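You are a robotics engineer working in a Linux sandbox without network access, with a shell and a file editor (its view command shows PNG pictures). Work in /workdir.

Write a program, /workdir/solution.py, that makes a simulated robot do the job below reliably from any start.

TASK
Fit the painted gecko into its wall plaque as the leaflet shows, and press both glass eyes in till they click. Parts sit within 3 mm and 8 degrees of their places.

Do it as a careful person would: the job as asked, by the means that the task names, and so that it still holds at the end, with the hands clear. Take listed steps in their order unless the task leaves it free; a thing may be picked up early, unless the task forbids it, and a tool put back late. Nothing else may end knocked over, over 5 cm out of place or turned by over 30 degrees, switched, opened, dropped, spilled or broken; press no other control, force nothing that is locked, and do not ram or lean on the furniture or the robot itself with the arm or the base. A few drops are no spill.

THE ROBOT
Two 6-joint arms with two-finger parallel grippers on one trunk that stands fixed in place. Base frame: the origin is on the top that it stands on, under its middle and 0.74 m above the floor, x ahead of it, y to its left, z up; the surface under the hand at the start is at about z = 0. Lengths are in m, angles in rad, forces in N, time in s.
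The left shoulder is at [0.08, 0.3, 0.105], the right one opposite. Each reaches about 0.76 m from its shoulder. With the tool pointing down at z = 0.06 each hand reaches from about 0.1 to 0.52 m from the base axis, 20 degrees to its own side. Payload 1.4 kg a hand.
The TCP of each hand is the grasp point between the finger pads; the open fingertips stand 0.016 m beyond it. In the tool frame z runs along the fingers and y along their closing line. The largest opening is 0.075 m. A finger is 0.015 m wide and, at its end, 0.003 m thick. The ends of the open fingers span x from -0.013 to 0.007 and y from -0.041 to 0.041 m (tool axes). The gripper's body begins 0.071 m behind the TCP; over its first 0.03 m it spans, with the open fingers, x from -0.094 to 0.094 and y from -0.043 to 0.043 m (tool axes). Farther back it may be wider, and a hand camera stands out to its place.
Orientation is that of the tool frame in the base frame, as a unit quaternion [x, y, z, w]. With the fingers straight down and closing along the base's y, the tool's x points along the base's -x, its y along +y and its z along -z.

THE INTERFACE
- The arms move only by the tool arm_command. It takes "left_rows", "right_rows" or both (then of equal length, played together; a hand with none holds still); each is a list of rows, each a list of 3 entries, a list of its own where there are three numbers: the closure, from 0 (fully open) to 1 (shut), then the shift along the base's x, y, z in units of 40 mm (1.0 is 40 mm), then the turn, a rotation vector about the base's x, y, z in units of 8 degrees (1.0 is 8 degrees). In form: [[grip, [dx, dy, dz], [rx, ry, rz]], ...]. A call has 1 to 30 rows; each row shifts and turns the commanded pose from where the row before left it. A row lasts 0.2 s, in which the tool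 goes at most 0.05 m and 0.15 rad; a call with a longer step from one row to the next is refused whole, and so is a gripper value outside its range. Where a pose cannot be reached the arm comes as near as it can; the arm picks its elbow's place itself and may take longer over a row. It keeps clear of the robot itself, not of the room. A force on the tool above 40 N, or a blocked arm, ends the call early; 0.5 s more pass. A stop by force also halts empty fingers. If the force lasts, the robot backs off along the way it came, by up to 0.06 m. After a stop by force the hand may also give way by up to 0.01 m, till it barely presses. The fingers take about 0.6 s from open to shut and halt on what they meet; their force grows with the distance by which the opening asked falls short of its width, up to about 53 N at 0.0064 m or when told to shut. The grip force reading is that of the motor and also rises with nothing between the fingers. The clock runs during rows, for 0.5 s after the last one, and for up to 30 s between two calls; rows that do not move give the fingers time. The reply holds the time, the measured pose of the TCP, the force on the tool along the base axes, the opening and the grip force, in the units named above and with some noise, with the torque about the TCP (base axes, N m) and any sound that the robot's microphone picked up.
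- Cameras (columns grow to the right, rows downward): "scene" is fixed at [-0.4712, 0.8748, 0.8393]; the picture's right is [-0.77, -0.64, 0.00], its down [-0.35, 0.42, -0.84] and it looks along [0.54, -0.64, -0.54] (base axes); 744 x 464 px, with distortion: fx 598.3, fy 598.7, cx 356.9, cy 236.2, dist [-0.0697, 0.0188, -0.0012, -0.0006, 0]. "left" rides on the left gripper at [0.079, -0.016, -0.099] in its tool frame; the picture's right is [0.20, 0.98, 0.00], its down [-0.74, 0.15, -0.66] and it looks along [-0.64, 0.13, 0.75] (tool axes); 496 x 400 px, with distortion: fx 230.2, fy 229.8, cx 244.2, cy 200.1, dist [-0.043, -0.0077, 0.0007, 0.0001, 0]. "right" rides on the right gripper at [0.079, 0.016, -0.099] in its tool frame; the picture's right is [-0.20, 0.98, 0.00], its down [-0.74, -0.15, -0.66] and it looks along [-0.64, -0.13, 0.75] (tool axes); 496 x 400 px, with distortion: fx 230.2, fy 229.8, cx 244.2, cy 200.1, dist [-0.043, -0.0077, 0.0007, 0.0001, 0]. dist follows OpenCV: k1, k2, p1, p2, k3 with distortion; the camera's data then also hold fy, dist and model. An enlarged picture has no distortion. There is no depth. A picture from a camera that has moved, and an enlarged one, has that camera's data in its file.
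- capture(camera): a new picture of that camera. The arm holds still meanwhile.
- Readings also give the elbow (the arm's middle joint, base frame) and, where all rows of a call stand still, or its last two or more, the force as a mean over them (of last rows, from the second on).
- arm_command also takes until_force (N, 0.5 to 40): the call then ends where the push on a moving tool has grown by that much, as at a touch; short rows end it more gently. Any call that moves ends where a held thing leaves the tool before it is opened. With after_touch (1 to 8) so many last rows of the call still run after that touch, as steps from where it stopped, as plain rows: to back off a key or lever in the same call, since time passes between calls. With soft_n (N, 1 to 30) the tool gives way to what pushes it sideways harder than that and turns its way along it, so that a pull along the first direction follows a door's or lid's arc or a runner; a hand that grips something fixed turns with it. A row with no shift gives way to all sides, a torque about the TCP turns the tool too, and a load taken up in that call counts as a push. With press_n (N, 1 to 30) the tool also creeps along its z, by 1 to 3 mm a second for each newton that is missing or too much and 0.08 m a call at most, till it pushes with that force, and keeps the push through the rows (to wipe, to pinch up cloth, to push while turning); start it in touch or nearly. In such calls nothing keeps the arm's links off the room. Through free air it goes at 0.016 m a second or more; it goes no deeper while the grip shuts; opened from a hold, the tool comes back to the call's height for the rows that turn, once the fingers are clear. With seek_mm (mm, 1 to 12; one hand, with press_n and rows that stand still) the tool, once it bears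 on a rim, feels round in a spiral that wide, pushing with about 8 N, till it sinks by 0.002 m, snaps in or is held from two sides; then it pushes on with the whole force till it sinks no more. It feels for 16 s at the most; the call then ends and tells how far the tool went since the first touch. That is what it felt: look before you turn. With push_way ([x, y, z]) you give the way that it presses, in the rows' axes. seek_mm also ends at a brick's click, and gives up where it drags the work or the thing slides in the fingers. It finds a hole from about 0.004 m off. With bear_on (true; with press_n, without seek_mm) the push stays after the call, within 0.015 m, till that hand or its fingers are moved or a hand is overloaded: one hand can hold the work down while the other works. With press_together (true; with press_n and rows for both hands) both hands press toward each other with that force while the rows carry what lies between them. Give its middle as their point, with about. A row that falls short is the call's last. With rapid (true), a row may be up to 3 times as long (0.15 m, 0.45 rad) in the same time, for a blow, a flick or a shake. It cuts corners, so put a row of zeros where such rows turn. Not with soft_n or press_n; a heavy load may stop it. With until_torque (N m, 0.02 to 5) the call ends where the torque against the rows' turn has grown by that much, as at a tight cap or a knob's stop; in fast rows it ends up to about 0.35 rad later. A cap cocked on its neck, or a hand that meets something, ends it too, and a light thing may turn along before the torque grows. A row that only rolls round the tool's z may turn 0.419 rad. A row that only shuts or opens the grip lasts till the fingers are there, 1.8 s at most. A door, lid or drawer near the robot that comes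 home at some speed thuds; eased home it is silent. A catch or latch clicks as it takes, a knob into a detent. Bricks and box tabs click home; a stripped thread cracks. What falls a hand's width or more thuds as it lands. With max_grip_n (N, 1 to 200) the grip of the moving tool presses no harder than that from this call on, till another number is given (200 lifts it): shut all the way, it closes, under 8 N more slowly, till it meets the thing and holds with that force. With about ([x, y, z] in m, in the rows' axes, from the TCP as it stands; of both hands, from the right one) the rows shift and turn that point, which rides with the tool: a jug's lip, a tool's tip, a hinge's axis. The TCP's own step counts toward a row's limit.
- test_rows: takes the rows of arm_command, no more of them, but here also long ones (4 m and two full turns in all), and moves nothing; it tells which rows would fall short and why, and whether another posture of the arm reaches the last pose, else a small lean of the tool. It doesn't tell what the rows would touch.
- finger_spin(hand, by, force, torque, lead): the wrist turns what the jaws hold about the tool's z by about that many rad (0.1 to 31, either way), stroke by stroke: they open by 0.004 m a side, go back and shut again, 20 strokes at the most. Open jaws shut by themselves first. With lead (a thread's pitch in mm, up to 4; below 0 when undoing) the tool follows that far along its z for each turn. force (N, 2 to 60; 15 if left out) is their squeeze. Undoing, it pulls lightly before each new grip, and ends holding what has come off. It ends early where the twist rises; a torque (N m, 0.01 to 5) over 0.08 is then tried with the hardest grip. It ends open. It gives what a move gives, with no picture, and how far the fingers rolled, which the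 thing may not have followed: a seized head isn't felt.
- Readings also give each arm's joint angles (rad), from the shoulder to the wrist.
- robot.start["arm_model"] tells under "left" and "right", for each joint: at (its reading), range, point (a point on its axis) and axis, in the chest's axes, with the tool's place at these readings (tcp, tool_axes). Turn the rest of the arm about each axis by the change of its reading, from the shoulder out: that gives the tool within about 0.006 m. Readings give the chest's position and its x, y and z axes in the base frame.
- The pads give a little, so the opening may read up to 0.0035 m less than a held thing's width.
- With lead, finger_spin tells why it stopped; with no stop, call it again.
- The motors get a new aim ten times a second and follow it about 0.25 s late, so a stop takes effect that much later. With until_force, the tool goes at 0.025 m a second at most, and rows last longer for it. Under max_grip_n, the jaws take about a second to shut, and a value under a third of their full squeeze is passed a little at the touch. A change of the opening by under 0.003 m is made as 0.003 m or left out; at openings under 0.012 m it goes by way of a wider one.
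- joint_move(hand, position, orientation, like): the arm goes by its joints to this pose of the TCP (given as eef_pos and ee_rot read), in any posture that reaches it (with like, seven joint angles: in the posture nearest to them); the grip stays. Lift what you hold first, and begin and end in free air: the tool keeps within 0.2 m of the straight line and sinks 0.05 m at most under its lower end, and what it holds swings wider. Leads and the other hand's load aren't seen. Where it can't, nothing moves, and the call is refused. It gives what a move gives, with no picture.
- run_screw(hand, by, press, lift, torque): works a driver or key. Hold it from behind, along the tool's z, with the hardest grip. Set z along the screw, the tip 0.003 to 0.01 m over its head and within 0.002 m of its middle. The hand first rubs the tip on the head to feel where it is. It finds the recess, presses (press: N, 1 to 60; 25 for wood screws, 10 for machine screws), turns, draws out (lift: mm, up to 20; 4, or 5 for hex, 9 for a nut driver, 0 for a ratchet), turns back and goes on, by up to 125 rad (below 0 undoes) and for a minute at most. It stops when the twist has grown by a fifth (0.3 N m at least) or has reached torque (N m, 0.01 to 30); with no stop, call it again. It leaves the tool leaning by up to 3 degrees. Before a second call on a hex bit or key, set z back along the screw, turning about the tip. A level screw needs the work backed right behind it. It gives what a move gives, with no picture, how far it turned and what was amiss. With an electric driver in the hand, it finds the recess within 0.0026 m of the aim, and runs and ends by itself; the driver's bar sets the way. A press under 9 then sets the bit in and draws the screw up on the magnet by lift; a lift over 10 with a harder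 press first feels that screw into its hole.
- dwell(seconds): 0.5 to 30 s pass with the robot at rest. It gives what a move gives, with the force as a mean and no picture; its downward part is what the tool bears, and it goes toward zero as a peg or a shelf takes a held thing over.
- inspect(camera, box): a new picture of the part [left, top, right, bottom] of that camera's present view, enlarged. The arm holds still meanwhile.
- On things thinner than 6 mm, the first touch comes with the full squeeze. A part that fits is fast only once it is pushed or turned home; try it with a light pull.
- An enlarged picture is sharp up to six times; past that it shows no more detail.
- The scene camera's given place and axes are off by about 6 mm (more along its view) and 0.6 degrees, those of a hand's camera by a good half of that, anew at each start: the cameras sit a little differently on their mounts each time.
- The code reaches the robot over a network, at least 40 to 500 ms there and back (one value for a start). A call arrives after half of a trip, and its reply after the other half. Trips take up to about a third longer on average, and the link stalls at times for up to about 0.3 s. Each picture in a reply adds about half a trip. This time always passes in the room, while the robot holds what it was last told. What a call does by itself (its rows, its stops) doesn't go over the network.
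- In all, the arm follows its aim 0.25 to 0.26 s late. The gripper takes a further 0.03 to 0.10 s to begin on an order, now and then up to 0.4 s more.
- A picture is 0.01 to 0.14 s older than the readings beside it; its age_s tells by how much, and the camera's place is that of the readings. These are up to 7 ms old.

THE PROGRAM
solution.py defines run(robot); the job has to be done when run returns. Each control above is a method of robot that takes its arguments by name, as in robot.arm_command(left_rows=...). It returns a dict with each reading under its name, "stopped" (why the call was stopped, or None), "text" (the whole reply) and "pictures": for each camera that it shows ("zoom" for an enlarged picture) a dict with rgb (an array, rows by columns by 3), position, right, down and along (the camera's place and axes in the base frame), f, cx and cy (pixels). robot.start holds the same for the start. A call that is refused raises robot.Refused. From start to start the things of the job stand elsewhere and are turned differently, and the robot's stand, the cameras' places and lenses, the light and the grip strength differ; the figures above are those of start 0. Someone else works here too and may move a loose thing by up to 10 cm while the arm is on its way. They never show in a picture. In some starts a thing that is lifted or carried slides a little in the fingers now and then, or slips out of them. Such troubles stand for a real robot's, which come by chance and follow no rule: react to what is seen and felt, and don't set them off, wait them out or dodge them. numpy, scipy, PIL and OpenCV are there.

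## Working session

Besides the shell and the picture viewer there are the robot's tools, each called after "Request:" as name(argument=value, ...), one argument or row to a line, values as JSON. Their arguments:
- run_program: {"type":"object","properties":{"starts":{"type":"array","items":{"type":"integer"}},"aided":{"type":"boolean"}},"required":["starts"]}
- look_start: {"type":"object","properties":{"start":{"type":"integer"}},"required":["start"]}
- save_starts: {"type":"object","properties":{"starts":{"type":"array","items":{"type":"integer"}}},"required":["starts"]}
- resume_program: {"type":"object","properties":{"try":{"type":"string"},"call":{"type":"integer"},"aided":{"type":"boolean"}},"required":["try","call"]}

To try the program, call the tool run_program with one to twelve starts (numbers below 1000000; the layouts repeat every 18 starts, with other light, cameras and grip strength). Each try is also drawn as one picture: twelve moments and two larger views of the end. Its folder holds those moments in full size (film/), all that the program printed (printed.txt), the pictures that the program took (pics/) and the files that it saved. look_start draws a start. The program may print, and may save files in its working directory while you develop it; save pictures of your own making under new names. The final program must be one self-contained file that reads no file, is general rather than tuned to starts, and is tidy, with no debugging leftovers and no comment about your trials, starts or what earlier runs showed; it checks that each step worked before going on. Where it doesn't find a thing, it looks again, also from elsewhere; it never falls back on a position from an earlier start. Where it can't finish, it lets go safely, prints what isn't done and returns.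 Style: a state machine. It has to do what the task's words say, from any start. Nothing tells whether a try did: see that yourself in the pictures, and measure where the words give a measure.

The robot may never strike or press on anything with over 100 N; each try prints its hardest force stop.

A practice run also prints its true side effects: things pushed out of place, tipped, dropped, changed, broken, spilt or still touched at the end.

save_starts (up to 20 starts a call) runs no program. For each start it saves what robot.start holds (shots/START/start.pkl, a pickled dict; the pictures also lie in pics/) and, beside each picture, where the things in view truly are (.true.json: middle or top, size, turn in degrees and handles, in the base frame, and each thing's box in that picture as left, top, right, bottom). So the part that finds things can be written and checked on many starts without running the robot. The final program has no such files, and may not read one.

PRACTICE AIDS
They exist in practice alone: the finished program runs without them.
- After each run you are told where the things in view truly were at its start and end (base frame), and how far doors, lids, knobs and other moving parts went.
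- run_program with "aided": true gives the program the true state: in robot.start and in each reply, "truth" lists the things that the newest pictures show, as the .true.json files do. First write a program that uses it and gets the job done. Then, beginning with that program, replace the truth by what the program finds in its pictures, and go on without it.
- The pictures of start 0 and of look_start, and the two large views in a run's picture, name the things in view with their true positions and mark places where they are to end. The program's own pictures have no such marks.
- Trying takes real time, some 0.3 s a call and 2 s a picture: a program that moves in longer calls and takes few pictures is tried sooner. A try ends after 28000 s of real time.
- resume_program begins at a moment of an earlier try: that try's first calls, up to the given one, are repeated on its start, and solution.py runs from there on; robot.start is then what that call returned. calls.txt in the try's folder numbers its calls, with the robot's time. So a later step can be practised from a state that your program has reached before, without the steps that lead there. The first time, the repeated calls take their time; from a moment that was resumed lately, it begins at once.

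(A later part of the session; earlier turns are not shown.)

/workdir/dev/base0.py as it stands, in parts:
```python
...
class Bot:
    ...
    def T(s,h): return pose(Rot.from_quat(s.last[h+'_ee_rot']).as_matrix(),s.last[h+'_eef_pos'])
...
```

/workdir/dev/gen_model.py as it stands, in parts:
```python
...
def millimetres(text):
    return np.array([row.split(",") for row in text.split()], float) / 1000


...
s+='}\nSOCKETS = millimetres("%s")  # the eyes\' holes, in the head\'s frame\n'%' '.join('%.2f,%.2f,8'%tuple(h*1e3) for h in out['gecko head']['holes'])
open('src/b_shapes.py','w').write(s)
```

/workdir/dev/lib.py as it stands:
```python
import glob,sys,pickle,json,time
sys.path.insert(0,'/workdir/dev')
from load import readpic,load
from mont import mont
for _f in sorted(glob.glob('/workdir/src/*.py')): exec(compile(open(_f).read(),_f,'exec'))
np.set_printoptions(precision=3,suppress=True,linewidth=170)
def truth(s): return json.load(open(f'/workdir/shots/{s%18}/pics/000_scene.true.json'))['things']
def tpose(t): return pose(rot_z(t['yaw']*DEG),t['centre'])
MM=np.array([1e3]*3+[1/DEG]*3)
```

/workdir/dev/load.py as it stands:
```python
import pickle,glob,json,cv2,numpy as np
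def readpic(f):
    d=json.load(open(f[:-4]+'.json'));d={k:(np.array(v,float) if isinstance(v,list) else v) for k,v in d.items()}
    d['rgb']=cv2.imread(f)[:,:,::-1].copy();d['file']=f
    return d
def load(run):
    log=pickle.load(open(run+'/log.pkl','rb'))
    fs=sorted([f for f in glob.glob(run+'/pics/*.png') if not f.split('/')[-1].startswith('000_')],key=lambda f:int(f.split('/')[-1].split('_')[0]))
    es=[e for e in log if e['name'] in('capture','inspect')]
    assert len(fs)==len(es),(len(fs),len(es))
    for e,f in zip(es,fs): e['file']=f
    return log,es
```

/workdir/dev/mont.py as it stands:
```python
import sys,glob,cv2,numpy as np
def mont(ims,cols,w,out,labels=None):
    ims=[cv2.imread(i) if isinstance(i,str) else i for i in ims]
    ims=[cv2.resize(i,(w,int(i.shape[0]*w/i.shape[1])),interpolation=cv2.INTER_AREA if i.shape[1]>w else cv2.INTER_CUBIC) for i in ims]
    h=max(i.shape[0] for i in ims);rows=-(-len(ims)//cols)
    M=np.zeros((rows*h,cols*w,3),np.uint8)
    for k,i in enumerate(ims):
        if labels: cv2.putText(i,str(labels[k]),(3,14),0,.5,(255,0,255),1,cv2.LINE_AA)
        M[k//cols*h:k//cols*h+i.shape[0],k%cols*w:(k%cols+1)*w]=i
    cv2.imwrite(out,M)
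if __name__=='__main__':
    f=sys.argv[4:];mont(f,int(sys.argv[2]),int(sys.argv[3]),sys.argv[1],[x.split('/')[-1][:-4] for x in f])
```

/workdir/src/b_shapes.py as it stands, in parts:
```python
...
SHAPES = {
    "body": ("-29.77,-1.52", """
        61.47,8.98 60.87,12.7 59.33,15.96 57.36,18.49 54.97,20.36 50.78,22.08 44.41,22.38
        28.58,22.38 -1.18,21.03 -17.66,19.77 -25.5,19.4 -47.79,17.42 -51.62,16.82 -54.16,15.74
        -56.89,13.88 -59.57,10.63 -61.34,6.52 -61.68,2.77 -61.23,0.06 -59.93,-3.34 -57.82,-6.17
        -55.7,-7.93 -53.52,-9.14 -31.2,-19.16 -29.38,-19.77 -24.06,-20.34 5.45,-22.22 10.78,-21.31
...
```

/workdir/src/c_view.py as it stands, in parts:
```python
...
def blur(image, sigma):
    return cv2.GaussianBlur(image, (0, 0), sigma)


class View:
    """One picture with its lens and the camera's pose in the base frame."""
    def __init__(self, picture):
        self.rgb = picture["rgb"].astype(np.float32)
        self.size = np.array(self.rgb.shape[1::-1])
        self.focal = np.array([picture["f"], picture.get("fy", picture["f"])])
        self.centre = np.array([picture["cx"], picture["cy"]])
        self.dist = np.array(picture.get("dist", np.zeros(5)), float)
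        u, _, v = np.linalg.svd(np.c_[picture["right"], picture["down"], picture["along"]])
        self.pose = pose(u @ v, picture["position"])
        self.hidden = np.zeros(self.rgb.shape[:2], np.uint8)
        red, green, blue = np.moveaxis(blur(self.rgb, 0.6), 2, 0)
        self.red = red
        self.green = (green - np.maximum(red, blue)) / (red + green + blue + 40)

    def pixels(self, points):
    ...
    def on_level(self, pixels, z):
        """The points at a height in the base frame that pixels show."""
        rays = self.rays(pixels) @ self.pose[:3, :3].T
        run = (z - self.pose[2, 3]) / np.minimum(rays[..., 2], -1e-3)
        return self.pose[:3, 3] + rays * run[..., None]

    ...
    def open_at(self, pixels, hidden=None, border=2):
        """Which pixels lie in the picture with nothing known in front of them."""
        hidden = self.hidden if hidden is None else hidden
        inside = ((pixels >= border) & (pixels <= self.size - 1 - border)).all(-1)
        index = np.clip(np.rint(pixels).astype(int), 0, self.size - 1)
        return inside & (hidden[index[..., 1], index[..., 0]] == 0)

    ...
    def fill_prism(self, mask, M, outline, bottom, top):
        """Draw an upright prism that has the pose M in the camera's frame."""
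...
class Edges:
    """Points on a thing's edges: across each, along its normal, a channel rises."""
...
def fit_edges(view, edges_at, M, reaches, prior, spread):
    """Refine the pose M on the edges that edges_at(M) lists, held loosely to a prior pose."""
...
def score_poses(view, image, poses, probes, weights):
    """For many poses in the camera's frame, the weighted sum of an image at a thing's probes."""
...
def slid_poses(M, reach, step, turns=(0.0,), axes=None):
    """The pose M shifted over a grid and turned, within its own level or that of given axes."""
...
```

View /workdir/v/f.png

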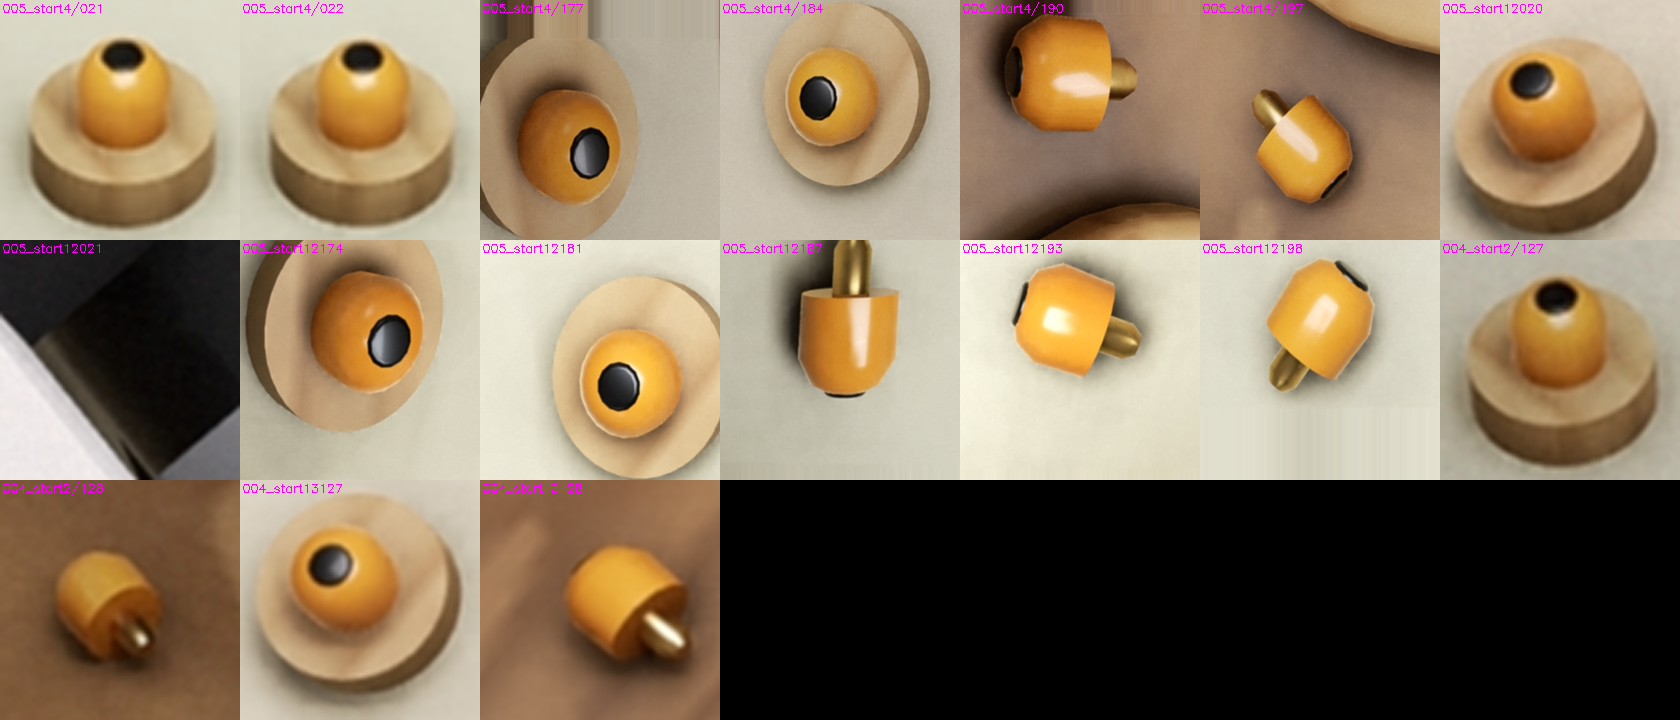

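```bash
cd /workdir; cat > src/a_geom.py <<'E'
"""Fit the painted gecko into its wall plaque and press both glass eyes in."""

import itertools

import cv2
import numpy as np
from scipy import ndimage
from scipy.optimize import least_squares
from scipy.spatial.transform import Rotation


# --------------------------------------------------------------------------------------
# Poses are 4 x 4 matrices, or stacks of them
# --------------------------------------------------------------------------------------

UP = np.array([0.0, 0.0, 1.0])
DOWN = np.diag([-1.0, 1.0, -1.0])  # the tool's axes with the fingers straight down
DEG = np.pi / 180


def pose(rotation=np.eye(3), position=(0, 0, 0)):
    stack = np.broadcast_shapes(np.shape(rotation)[:-2], np.shape(position)[:-1])
    result = np.zeros(stack + (4, 4))
    result[..., :3, :3], result[..., :3, 3], result[..., 3, 3] = rotation, position, 1
    return result


def rot(vector):
    return cv2.Rodrigues(np.asarray(vector, float))[0]


def rot_about(axis, angle):
    i, j = (axis + 1) % 3, (axis + 2) % 3
    result = np.zeros(np.shape(angle) + (3, 3))
    result[..., axis, axis] = 1
    result[..., i, i] = result[..., j, j] = np.cos(angle)
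    result[..., j, i], result[..., i, j] = np.sin(angle), -np.sin(angle)
    return result


def rot_x(angle):
    return rot_about(0, angle)


def rot_y(angle):
    return rot_about(1, angle)


def rot_z(angle):
    return rot_about(2, angle)


def rotvec(T):
    return Rotation.from_matrix(T[..., :3, :3]).as_rotvec()


def inv(T):
    back = np.swapaxes(T[..., :3, :3], -1, -2)
    return pose(back, -(back @ T[..., :3, 3:])[..., 0])


def apply(T, points):
    """Points moved by one pose, or a list of points moved by each of a stack of poses."""
    origin = T[:3, 3] if T.ndim == 2 else T[..., None, :3, 3]
    return np.asarray(points) @ np.swapaxes(T[..., :3, :3], -1, -2) + origin


def twist(x):
    """The pose that a shift x[:3] and a rotation vector x[3:] make."""
    return pose(rot(x[3:6]), x[:3])


def untwist(T):
    return np.r_[T[:3, 3], rotvec(T)]


def shifted(T, shift):
    return pose(T[..., :3, :3], T[..., :3, 3] + shift)


def raised(T, height):
    return shifted(T, height * UP)


def flat_pose(x, y, z, yaw):
    return pose(rot_z(yaw), (x, y, z))


def yaw_of(T):
    return np.arctan2(T[..., 1, 0] - T[..., 0, 1], T[..., 0, 0] + T[..., 1, 1])


def tilt_of(T):
    return np.arccos(np.clip(T[..., 2, 2], -1, 1))


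def apart(A, B):
    """The distance and the angle between two poses."""
    return norm(A[:3, 3] - B[:3, 3]), norm(rotvec(inv(A) @ B))


def norm(vectors):
    return np.linalg.norm(vectors, axis=-1)


def unit(vectors):
    return vectors / (norm(vectors)[..., None] + 1e-12)


def swing(start, end):
    """The smallest rotation that turns one unit vector onto another."""
    axis = np.cross(start, end)
    return rot(unit(axis) * np.arctan2(norm(axis), np.dot(start, end)))


def at_height(points, z):
    return np.c_[points, np.full(len(points), z)]


def grid(*axes):
    return np.array(list(itertools.product(*axes)), float)


def circle(count):
    angles = np.arange(count) * 2 * np.pi / count
    return np.c_[np.cos(angles), np.sin(angles)]


def rectangle(length, width):
    return np.array([[1, 1], [-1, 1], [-1, -1], [1, -1]]) * (length / 2, width / 2)


def along_outline(polygon, spacing):
    """Evenly spread points on a counter-clockwise polygon, and their outward normals."""
    sides = np.roll(polygon, -1, 0) - polygon
    ends = np.cumsum(norm(sides))
    stations = np.arange(spacing / 2, ends[-1], spacing)
    side = np.searchsorted(ends, stations)
    tangents = unit(sides[side])
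    points = polygon[side] + sides[side] - tangents * (ends[side] - stations)[:, None]
    return points, np.c_[tangents[:, 1], -tangents[:, 0]]


def depth_inside(polygon, points):
    """How far points lie inside a polygon; below zero outside."""
    contour = polygon.astype(np.float32)
    return np.array([cv2.pointPolygonTest(contour, (float(x), float(y)), True) for x, y in points])
E
cat > dev/grasps.py <<'E'
from lib import *
out={}
ims=[]
placed=[]
for name,(place,outline,dots) in SHAPES.items():
    P=millimetres(outline);pl=millimetres(place)[0]
    pts,nrm=along_outline(P,.0003)
    m=cv2.moments((P*1e3).astype(np.float32));com=np.array([m['m10'],m['m01']])/m['m00']/1e3
    others=np.vstack([along_outline(Q,.0005)[0] for Q in placed])-pl if placed else np.zeros((0,2))
    res=[]
    for ang in np.arange(0,180,2):
        d=np.array([np.cos(ang*DEG),np.sin(ang*DEG)]);t=np.array([d[1],-d[0]])
        u,v=pts@t,pts@d;nd=nrm@d;ou,ov=others@t,others@d
        def contact(off,half):
            k=abs(u-off)<half
            if k.sum()<5: return []
            # groups along v: material intervals
            us=np.linspace(off-half,off+half,9);vs=np.arange(v[k].min(),v[k].max()+.0005,.0005)
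            occ=np.zeros(len(vs),bool);occ[np.clip(((v[k]-vs[0])/.0005).astype(int),0,len(vs)-1)]=True
            mid=vs[:,None]*d+off*t;occ|=depth_inside(P,mid)>0
            lab,n=ndimage.label(ndimage.binary_closing(np.pad(occ,5),iterations=3)[5:-5]);iv=[(vs[s[0].start],vs[s[0].stop-1]+.0005) for s in ndimage.find_objects(lab)]
            r=[]
            for i in range(n):
                for j in range(i,n):
                    kk=k&(v>=iv[i][0]-1e-4)&(v<=iv[j][1]+1e-4);lo,hi=v[kk].min(),v[kk].max()
                    a=kk&(v<lo+.0006);b=kk&(v>hi-.0006)
                    ov_=min(u[a].max(),u[b].max())-max(u[a].min(),u[b].min())
                    r.append((lo,hi,ov_,min(np.median(-nd[a]),np.median(nd[b])),min(np.ptp(u[a]),np.ptp(u[b])),max(np.ptp(u[a]),np.ptp(u[b]))))
            return r
        for off in np.arange(-.04,.04,.001):
            for lo,hi,o,n_,sp,sp2 in contact(off,.0068):
                w=hi-lo
                if w>.058 or w<.009 or o<.001 or n_<np.cos(14*DEG): continue
                # free room each side within +-9.5mm (source), others within +-13 (dest)
                k=abs(u-off)<.0095
                if ((v[k]>hi+.0012)&(v[k]<hi+.012)).any() or ((v[k]<lo-.0012)&(v[k]>lo-.012)).any(): continue
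                k=abs(u-off)<.0125
                room=min(np.r_[v[k&(v>hi+.0035)]-hi,lo-v[k&(v<lo-.0035)],.03]);
                k=abs(ou-off)<.013
                if ((ov[k]>lo-.010)&(ov[k]<hi+.010)).any(): continue
                c=off*t+(lo+hi)/2*d
                res.append((ang,off,w,o,sp,sp2,room,abs(off-com@t),*c,abs((lo+hi)/2-com@d)))
    R=np.array(res)
    # robustness: count of neighbours in (angle, offset)
    rob=np.array([((abs((R[:,0]-r[0]+90)%180-90)<=4)&(norm(R[:,8:10]-r[8:10])<.0035)&(abs(R[:,2]-r[2])<.003)).sum() for r in R])
    sc=rob/5+R[:,3]*300+R[:,4]*200-R[:,7]*150+np.minimum(R[:,6],.015)*150
    pick=[]
    for i in np.argsort(-sc):
        if all(abs((R[i,0]-R[j,0]+90)%180-90)>18 or norm(R[i,8:10]-R[j,8:10])>.02 for j in pick): pick.append(i)
    print(name,'com',com*1e3)
    im=np.full((300,480,3),255,np.uint8);px=lambda p:np.rint(np.asarray(p)*[3500,-3500]+[240,150]).astype(np.int32)
    cv2.fillPoly(im,[px(P)],(150,220,150))
    for Q in placed: cv2.fillPoly(im,[px(Q-pl)],(200,200,200))
    for n,i in enumerate(pick[:6]):
        r=R[i];print('  %d: %.1f,%.1f,%d,%.1f'%(n,r[8]*1e3,r[9]*1e3,r[0],r[2]*1e3),' score %.1f rob %d overlap %.1f spans %.1f %.1f room %.0f comoff %.0f'%(sc[i],rob[i],*(r[3:8]*1e3)))
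        d=np.array([np.cos(r[0]*DEG),np.sin(r[0]*DEG)]);t=np.array([d[1],-d[0]]);col=[(0,0,255),(255,0,0),(0,140,255),(200,0,200),(0,0,0),(120,120,0)][n]
        for s in(1,-1):
            c=r[8:10]+s*d*(r[2]/2+.001);cv2.line(im,px(c+.0068*t),px(c-.0068*t),col,3);cv2.putText(im,str(n),px(c+s*d*.005),0,.5,col)
    ims.append(im);placed.append(P+pl)
cv2.imwrite('v/f.png',np.vstack([np.hstack(ims[:4]),np.hstack(ims[4:])]))
E
time python3 dev/grasps.py
```

```text
body com [-0.294  2.011]
  0: 2.0,-0.4,90,43.7  score 14.7 rob 35 overlap 11.7 spans 11.7 12.8 room 30 comoff 2
  1: -19.0,-0.5,90,41.2  score 11.1 rob 35 overlap 9.3 spans 9.3 9.3 room 30 comoff 19
  2: 21.8,3.1,102,40.6  score 7.7 rob 35 overlap 3.6 spans 3.6 4.2 room 30 comoff 22
head com [0.283 1.213]
  0: 3.2,0.8,80,39.3  score 13.5 rob 35 overlap 9.3 spans 9.3 9.6 room 30 comoff 3
  1: -1.6,-1.5,110,43.6  score 3.4 rob 4 overlap 1.1 spans 2.3 9.8 room 30 comoff 3
  2: -1.5,4.7,54,42.5  score 2.9 rob 2 overlap 1.3 spans 2.0 11.9 room 30 comoff 4
thick tail com [-0.361  2.444]
  0: 0.1,5.1,78,20.4  score 14.9 rob 35 overlap 11.3 spans 11.4 11.4 room 30 comoff 0
  1: 22.9,-5.3,56,18.0  score 10.6 rob 35 overlap 9.9 spans 9.9 13.5 room 30 comoff 24
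  2: -20.9,7.7,96,23.0  score 8.3 rob 13 overlap 12.9 spans 12.9 13.3 room 30 comoff 20
curled tail com [ 5.559 -5.368]
  0: -13.5,-18.8,80,12.3  score 12.5 rob 32 overlap 12.5 spans 12.5 13.4 room 26 comoff 16
  1: 1.7,-7.6,38,55.7  score 11.1 rob 34 overlap 4.1 spans 4.3 5.1 room 30 comoff 1
  2: 13.4,9.7,22,17.1  score 3.7 rob 1 overlap 5.9 spans 5.9 13.4 room 22 comoff 11
left front leg com [-0.539 -0.366]
  0: 1.6,-2.0,106,13.4  score 13.0 rob 22 overlap 13.2 spans 13.2 13.5 room 30 comoff 2
  1: -25.0,4.6,38,18.5  score 4.6 rob 19 overlap 2.7 spans 2.8 5.2 room 30 comoff 19
  2: -22.4,-4.2,78,28.1  score 3.0 rob 11 overlap 3.2 spans 3.4 3.7 room 30 comoff 21
  3: -18.9,-7.4,102,32.6  score 2.6 rob 10 overlap 2.1 spans 3.4 4.0 room 30 comoff 19
  4: -18.2,-21.2,170,18.7  score 1.3 rob 6 overlap 2.8 spans 2.8 5.3 room 30 comoff 24
  5: -26.9,4.1,58,18.5  score -0.6 rob 7 overlap 2.3 spans 2.3 4.0 room 4 comoff 25
right front leg com [2.598 1.619]
  0: 5.1,2.9,50,13.3  score 8.5 rob 7 overlap 13.5 spans 13.5 13.5 room 4 comoff 1
  1: -20.2,7.2,116,18.6  score 4.7 rob 18 overlap 3.1 spans 3.1 5.6 room 25 comoff 18
  2: -3.2,27.3,162,18.6  score 0.9 rob 4 overlap 2.6 spans 2.6 5.9 room 30 comoff 23
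  3: -17.8,14.4,80,28.1  score 0.7 rob 3 overlap 2.3 spans 2.5 3.7 room 30 comoff 22
  4: -10.7,24.8,22,28.2  score -0.5 rob 2 overlap 1.7 spans 1.7 2.2 room 30 comoff 26
  5: -18.1,22.3,52,19.1  score -1.8 rob 2 overlap 3.2 spans 3.2 3.7 room 4 comoff 29
left hind leg com [-2.47  -2.326]
  0: -3.6,-5.2,64,14.0  score 13.9 rob 27 overlap 12.6 spans 12.6 13.2 room 30 comoff 0
  1: 12.7,-27.0,0,18.5  score 4.3 rob 21 overlap 3.0 spans 3.1 5.6 room 30 comoff 25
  2: -1.7,-9.9,164,55.9  score 2.6 rob 2 overlap 1.9 spans 2.0 2.3 room 30 comoff 7
  3: 22.9,-3.1,138,18.3  score 0.3 rob 4 overlap 2.8 spans 2.9 6.5 room 4 comoff 16
  4: 23.6,-11.5,88,28.0  score -0.3 rob 1 overlap 2.4 spans 2.6 3.4 room 30 comoff 26
  5: 17.9,-15.4,62,32.9  score -0.4 rob 1 overlap 1.5 spans 1.7 2.6 room 30 comoff 24
right hind leg com [-1.812  0.873]
  0: -2.5,4.3,120,13.9  score 10.3 rob 17 overlap 13.1 spans 13.2 13.2 room 4 comoff 1
  1: -1.9,5.8,28,55.7  score 3.9 rob 5 overlap 2.6 spans 2.6 13.2 room 30 comoff 4
  2: 15.3,20.1,150,28.0  score 3.0 rob 16 overlap 2.0 spans 3.3 3.6 room 30 comoff 25
  3: 10.6,26.8,4,18.5  score 2.4 rob 11 overlap 3.4 spans 3.4 5.3 room 30 comoff 25
  4: 16.4,15.3,122,32.6  score 0.9 rob 4 overlap 2.5 spans 2.5 3.3 room 30 comoff 23
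  5: 22.5,3.7,44,18.5  score 0.2 rob 3 overlap 2.5 spans 2.6 5.1 room 4 comoff 15
real	0m13.750s
user	0m13.858s
sys	0m0.056s
```

View /workdir/v/f.png

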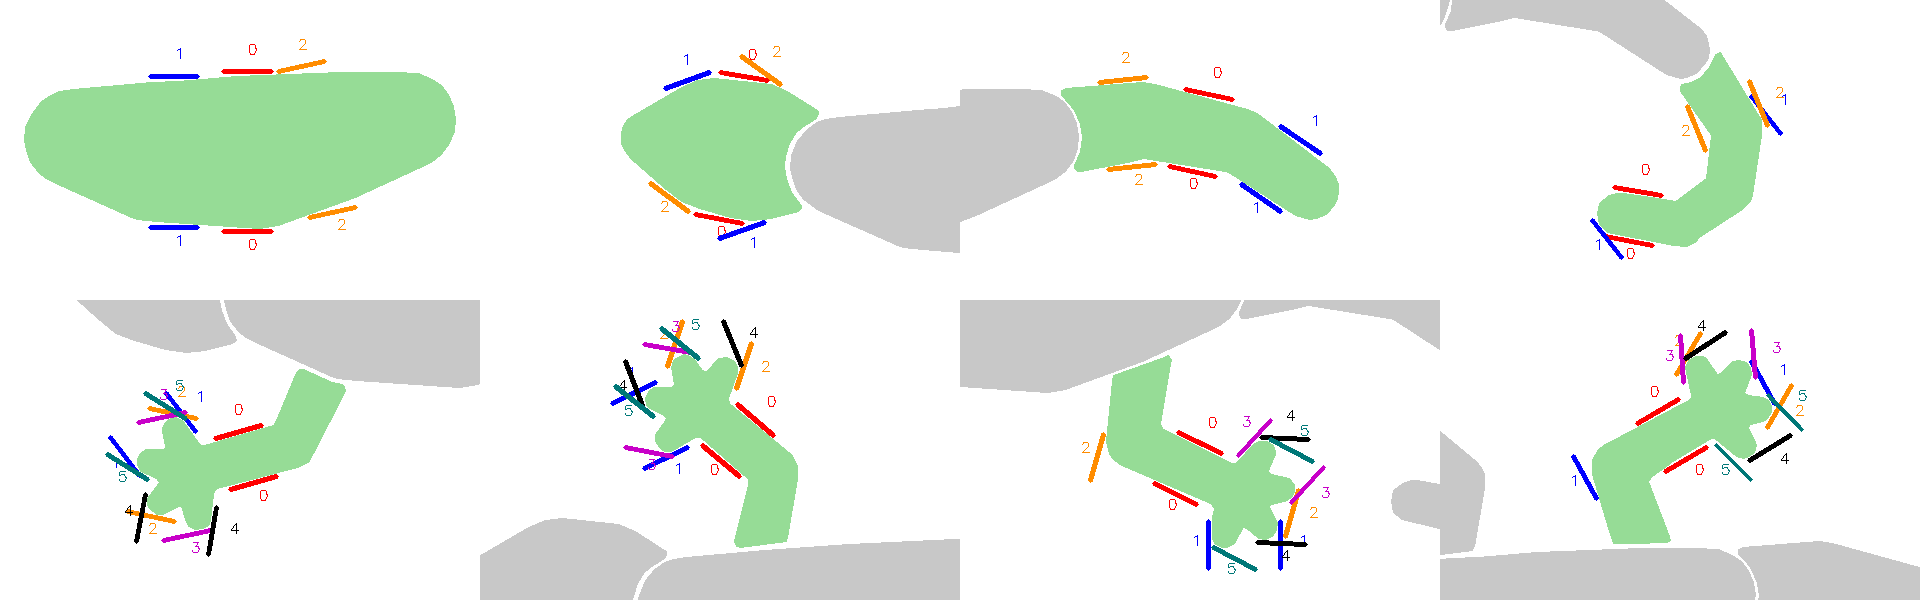

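```bash
cd /workdir; python3 - <<'E'
s=open('src/b_shapes.py').read()
if 'GRIPS' not in s:
    s+='''
# Where each part has parallel walls: x, y, the closing line's angle in degrees, the width
GRIPS = {
    "body": "2,-0.4,90,43.7 -19,-0.5,90,41.2 21.8,3.1,102,40.6",
    "head": "3.2,0.8,80,39.3",
    "thick tail": "0.1,5.1,78,20.4 22.9,-5.3,56,18 -20.9,7.7,96,23",
    "curled tail": "-12.5,-19,80,12.5 1.7,-7.6,38,55.7",
    "left front leg": "1.6,-2,106,13.4 20.5,13.5,155,14",
    "right front leg": "5.1,2.9,50,13.3 13,-20,168,15",
    "left hind leg": "-3.6,-5.2,64,14 -17.5,18,172,15.5",
    "right hind leg": "-2.5,4.3,120,13.9 -13,-20.5,18,15.7",
}
HALF = 0.008  # half the thickness of the plaque and of a part
BOARD = 0.010  # the height of the boards, and of the recess's floor
'''
    open('src/b_shapes.py','w').write(s)
s=open('src/c_view.py').read()
s=s.replace('''        self.green = (green - np.maximum(red, blue)) / (red + green + blue + 40)
''','''        self.leaf = green - red
        self.green = (green - np.maximum(red, blue)) / (red + green + blue + 40)
        self.amber = (red - blue) / (red + blue + 30)
''')
open('src/c_view.py','w').write(s)
E
cat > src/d_parts.py <<'E'


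# --------------------------------------------------------------------------------------
# The gecko's parts: recognised by their painted dots, measured by dots and outline
# --------------------------------------------------------------------------------------

GREEN = 0.02  # from here on View.green is the gecko's paint


def upright_edges(points, normals, z, *measuring):
    normals = at_height(normals, 0)
    return Edges(at_height(points, z), np.cross(UP, normals), normals, *measuring)


def triangles(points, neighbours, reach):
    """Counter-clockwise triples of points near each other that do not lie on a line."""
    distances = norm(points[:, None] - points)
    found = set()
    for i, row in enumerate(distances):
        near = [j for j in np.argsort(row)[1:neighbours + 1] if row[j] < reach]
        found.update(tuple(sorted((i, j, k))) for j, k in itertools.combinations(near, 2))
    triples = np.array(sorted(found), int).reshape(-1, 3)
    areas = np.linalg.det(points[triples[:, 1:]] - points[triples[:, :1]])
    triples[areas < 0] = triples[areas < 0, ::-1]
    return triples[abs(areas) > 3e-5]


def painted_dots(view):
    """The pixels of the bright spots that have green paint around them."""
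    paint = (view.green > GREEN) & (view.hidden == 0)
    if paint.sum() < 30:
        return np.zeros((0, 2))
    spots = view.on_level(np.argwhere(paint)[::7, ::-1], 0.02) - view.pose[:3, 3]
    scale = view.focal[0] / np.percentile(spots @ view.pose[:3, 2], 10)
    size = int(np.clip(0.005 * scale, 3, 30)) * 2 + 1
    disc = cv2.getStructuringElement(cv2.MORPH_ELLIPSE, (size, size))
    bright = cv2.morphologyEx(view.red, cv2.MORPH_TOPHAT, disc)
    local = cv2.dilate(bright, np.ones((size // 2 | 1,) * 2, np.uint8))
    labels, _ = ndimage.label((bright > np.maximum(14, 0.5 * local)) & (view.hidden == 0))
    pixels = []
    for label, box in enumerate(ndimage.find_objects(labels), 1):
        box = tuple(slice(max(span.start - 3, 0), span.stop + 3) for span in box)
        spot = labels[box] == label
        if spot.sum() < max(3, 1.5e-6 * scale ** 2 / 4) or not paint[box].any():
            continue
        ring = ndimage.binary_dilation(spot, iterations=3) & ~ndimage.binary_dilation(spot)
        if paint[box][ring].mean() > 0.6 and paint[box][spot].mean() < 0.7:
            row, column = ndimage.center_of_mass(bright[box] * spot)
            pixels.append((box[1].start + column, box[0].start + row))
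    return np.array(pixels).reshape(-1, 2)


class Part:
    """One piece of the gecko; pose is where it was last seen, seat where it lies in the plaque."""

    def __init__(self, name):
        place, self.outline, dots = map(millimetres, SHAPES[name])
        self.name, self.pose, self.seat = name, None, None
        self.place = pose(position=(*place[0], BOARD))
        self.dots, self.radii = dots[:, :2], dots[:, 2]
        self.rim, self.outward = along_outline(self.outline, 0.0015)
        self.radius = norm(self.outline).max()
        self.rings = (self.dots[:, None] + self.radii[:, None, None] * circle(12)).reshape(-1, 2)
        self.inward = np.tile(-circle(12), (len(dots), 1))
        triples = triangles(self.dots, 7, 0.06)
        self.triples = np.vstack([np.roll(triples, k, 1) for k in range(3)])

    def hide(self, view, mask, M):
        view.fill_prism(mask, M, self.outline, -HALF, HALF)

    def skyline(self, view, M):
        """Which points of the top's outline have none of the part's walls behind them."""
        own = np.zeros_like(view.hidden)
        self.hide(view, own, M)
        beyond = self.rim + self.outward * max(0.0012, 2.5 * M[2, 3] / view.focal[0])
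        away = ((inv(M)[:2, 3] - self.rim) * self.outward).sum(1) < 0
        return away & view.open_at(view.pixels(apply(M, at_height(beyond, HALF))), own)

    def edges(self, view, M):
        sky = self.skyline(view, M)
        return [upright_edges(self.rings, self.inward, HALF, view.red, 14, 0.3),
                upright_edges(self.rim[sky], -self.outward[sky], HALF - 0.0004, view.leaf, 12, 0.7)]

    def best_of(self, view, poses):
        """Of many similar poses, the one whose paint and dots match the picture best."""
        inside = (self.rim - 0.0015 * self.outward)[::2]
        inside = inside[(norm(inside[:, None] - self.dots) > self.radii + 0.001).all(1)]
        outside = (self.rim + 0.002 * self.outward)[self.skyline(view, poses[len(poses) // 2])][::2]
        weights = np.r_[np.ones(len(inside)), -np.ones(len(outside)), np.full(len(self.dots), -6)]
        image = blur(np.clip(view.green / GREEN - 0.8, -1, 1), 0.0004 * view.focal[0] / poses[0, 2, 3])
        probes = at_height(np.r_[inside, outside, self.dots], HALF)
        return poses[score_poses(view, image, poses, probes, weights).argmax()]

    def refine(self, view, M, spread=(0.01,) * 3 + (0.3,) * 3):
        """The fit from a close guess, or None unless dots and outline both agree."""
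        fit = fit_edges(view, lambda M: self.edges(view, M), M, (0.002, 0.0015, 0.001, 0.0007), M, spread)
        enough = fit.counts[0] >= 20 and fit.counts[1] >= 10
        return fit if enough and fit.shares[0] > 0.7 and fit.shares[1] > 0.55 else None

    def follow(self, view, M, reach=0.006):
        """The fit from a guess that may be off by some millimetres and degrees."""
        poses = slid_poses(M, reach, 0.001, np.arange(-9, 10, 3) * DEG)
        return self.refine(view, self.best_of(view, poses)) or self.recognise(view, painted_dots(view))

    def matches(self, view, spots):
        """Likely pairings of the dots with spots on a level, from triangles that fit rigidly."""
        seen = triangles(spots, 4, 0.05)
        if not len(seen):
            return
        own = np.linalg.inv(self.dots[self.triples[:, 1:]] - self.dots[self.triples[:, :1]])
        maps = own[:, None] @ (spots[seen[:, 1:]] - spots[seen[:, :1]])
        rays = unit(at_height(spots[seen[:, 0]], 0.02) - view.pose[:3, 3])[:, :2]
        metric = maps @ (np.eye(2) - rays[:, :, None] * rays[:, None]) @ maps.swapaxes(-1, -2)
        least, most = np.moveaxis(np.sqrt(abs(np.linalg.eigvalsh(metric))), -1, 0)
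        i, j = np.nonzero((abs(most - 1) < 0.2) & (least > 0.25))
        if not len(i):
            return
        offsets = self.dots - self.dots[self.triples[i, :1]]
        misses, nearest = KDTree(spots).query(offsets @ maps[i, j] + spots[seen[j, :1]])
        merit = np.maximum(1 - (misses / (0.0015 + 0.04 * norm(offsets))) ** 2, 0)
        tried = set()
        for k in np.argsort(0.5 * abs(most[i, j] - 1) - merit.sum(1))[:40]:
            paired = np.flatnonzero(merit[k] > 0)
            key = (*paired, *nearest[k, paired])
            if len(paired) >= max(3, min(len(self.dots) // 2 + 1, 7)) and key not in tried:
                tried.add(key)
                yield paired, nearest[k, paired]

    def recognise(self, view, pixels):
        """Find the part anywhere in the picture by the pattern of the dots at these pixels."""
        if len(pixels) < 3:
            return None
        rays = view.rays(pixels)
        ideal = rays[:, :2] / rays[:, 2:]
        paint = np.clip(view.green / GREEN - 0.8, -1, 1)
        inside = at_height(self.rim - 0.002 * self.outward, HALF)
        guesses = []
        for own, seen in itertools.islice(self.matches(view, view.on_level(pixels, 0.02)[:, :2]), 12):
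            lens = (at_height(self.dots[own], 0), ideal[seen], np.eye(3), None)
            if len(own) == 3:
                _, turns, shifts = cv2.solveP3P(*lens, flags=cv2.SOLVEPNP_AP3P)
            else:
                _, turns, shifts, _ = cv2.solvePnPGeneric(*lens, flags=cv2.SOLVEPNP_IPPE)
            for turn, shift in zip(turns, shifts):
                M = twist(np.r_[shift.ravel(), turn.ravel()]) @ pose(position=-HALF * UP)
                if np.isfinite(M).all() and -0.04 < (view.pose @ M)[2, 3] < 0.12:
                    covered = score_poses(view, paint, M[None], inside, np.ones(len(inside)))[0]
                    guesses.append((len(own) / len(self.dots) + covered / len(inside), M))
        guesses.sort(key=lambda guess: -guess[0])
        fits = [self.refine(view, M) for merit, M in guesses[:4] if merit > 0.8]
        return max(filter(None, fits), key=lambda fit: sum(fit.shares), default=None)
E
sed -i 's/^from scipy.optimize import least_squares/from scipy.optimize import least_squares\nfrom scipy.spatial import KDTree/' src/a_geom.py
cat > dev/t_parts.py <<'E'
from lib import *
LONG={'body':'gecko body','head':'gecko head','thick tail':'thick tail piece','curled tail':'curled tail piece'}
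PARTS=[Part(n) for n in SHAPES]
def draw(v,part,M,im,col=(255,0,255)):
    cv2.polylines(im,[np.rint(v.pixels(apply(M,at_height(part.outline,HALF)))*8).astype(np.int32)],True,col,1,cv2.LINE_AA,3)
if __name__=='__main__':
  bad=[];n=0;T=0
  for run,s in(('004_start13',13),('004_start2',2),('005_start4',4),('005_start12',12)):
    log,es=load('runs/'+run);tr={t['name']:t for t in truth(s)}
    for e in es:
        tag=e['tag'] if isinstance(e['tag'],str) else (e['tag'][1] if e['tag'] else None)
        want=[p for p in PARTS if LONG.get(p.name,p.name)==tag]
        if not want: continue
        v=View(readpic(e['file']));t0=time.time();px=painted_dots(v);im=v.rgb[:,:,::-1].astype(np.uint8).copy();out=[]
        for p in px: cv2.circle(im,tuple(np.rint(p).astype(int)),2,(255,0,0),-1)
        ok=False;wrong=False
        for p in PARTS:
            f=p.recognise(v,px)
            if f:
                W=v.pose@f.M;t=tr[LONG.get(p.name,p.name)];d=norm(W[:3,3]-t['centre']);draw(v,p,f.M,im)
                out.append('%s %.2f/%.2f d%.0f tilt%.0f/%d'%(p.name,*f.shares,d*1e3,tilt_of(W)/DEG,t['tilt']));ok|=p in want
                wrong|=d>.045 or abs(tilt_of(W)/DEG-t['tilt'])>9
        T+=time.time()-t0;n+=1
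        if not ok or wrong: print(e['file'],tag,'MISS' if not ok else 'WRONG',len(px),out);bad.append(cv2.resize(im,(496,400)))
  print(n,len(bad),T/n)
  bad=bad[:16]
  while len(bad)%4: bad.append(bad[0]*0)
  if bad: cv2.imwrite('v/f.png',np.vstack([np.hstack(bad[i:i+4]) for i in range(0,len(bad),4)]))
E
python3 dev/t_parts.py
```

```text
runs/005_start4/pics/013_zoom.png gecko head MISS 5 []
runs/005_start4/pics/317_right.png left hind leg MISS 5 []
runs/005_start12/pics/018_zoom.png right hind leg MISS 1 []
runs/005_start12/pics/120_left.png curled tail piece WRONG 7 ['curled tail 0.97/0.98 d80 tilt2/0']
runs/005_start12/pics/121_zoom.png curled tail piece MISS 0 []
runs/005_start12/pics/126_left.png curled tail piece MISS 5 []
runs/005_start12/pics/127_zoom.png curled tail piece MISS 1 []
runs/005_start12/pics/132_left.png curled tail piece WRONG 7 ['curled tail 0.87/1.00 d75 tilt5/0']
runs/005_start12/pics/133_zoom.png curled tail piece MISS 0 []
runs/005_start12/pics/277_right.png thick tail piece MISS 21 ['head 1.00/1.00 d11 tilt4/0']
runs/005_start12/pics/300_right.png left hind leg MISS 15 ['thick tail 0.94/1.00 d4 tilt2/0']
120 11 0.2584974785645803
```

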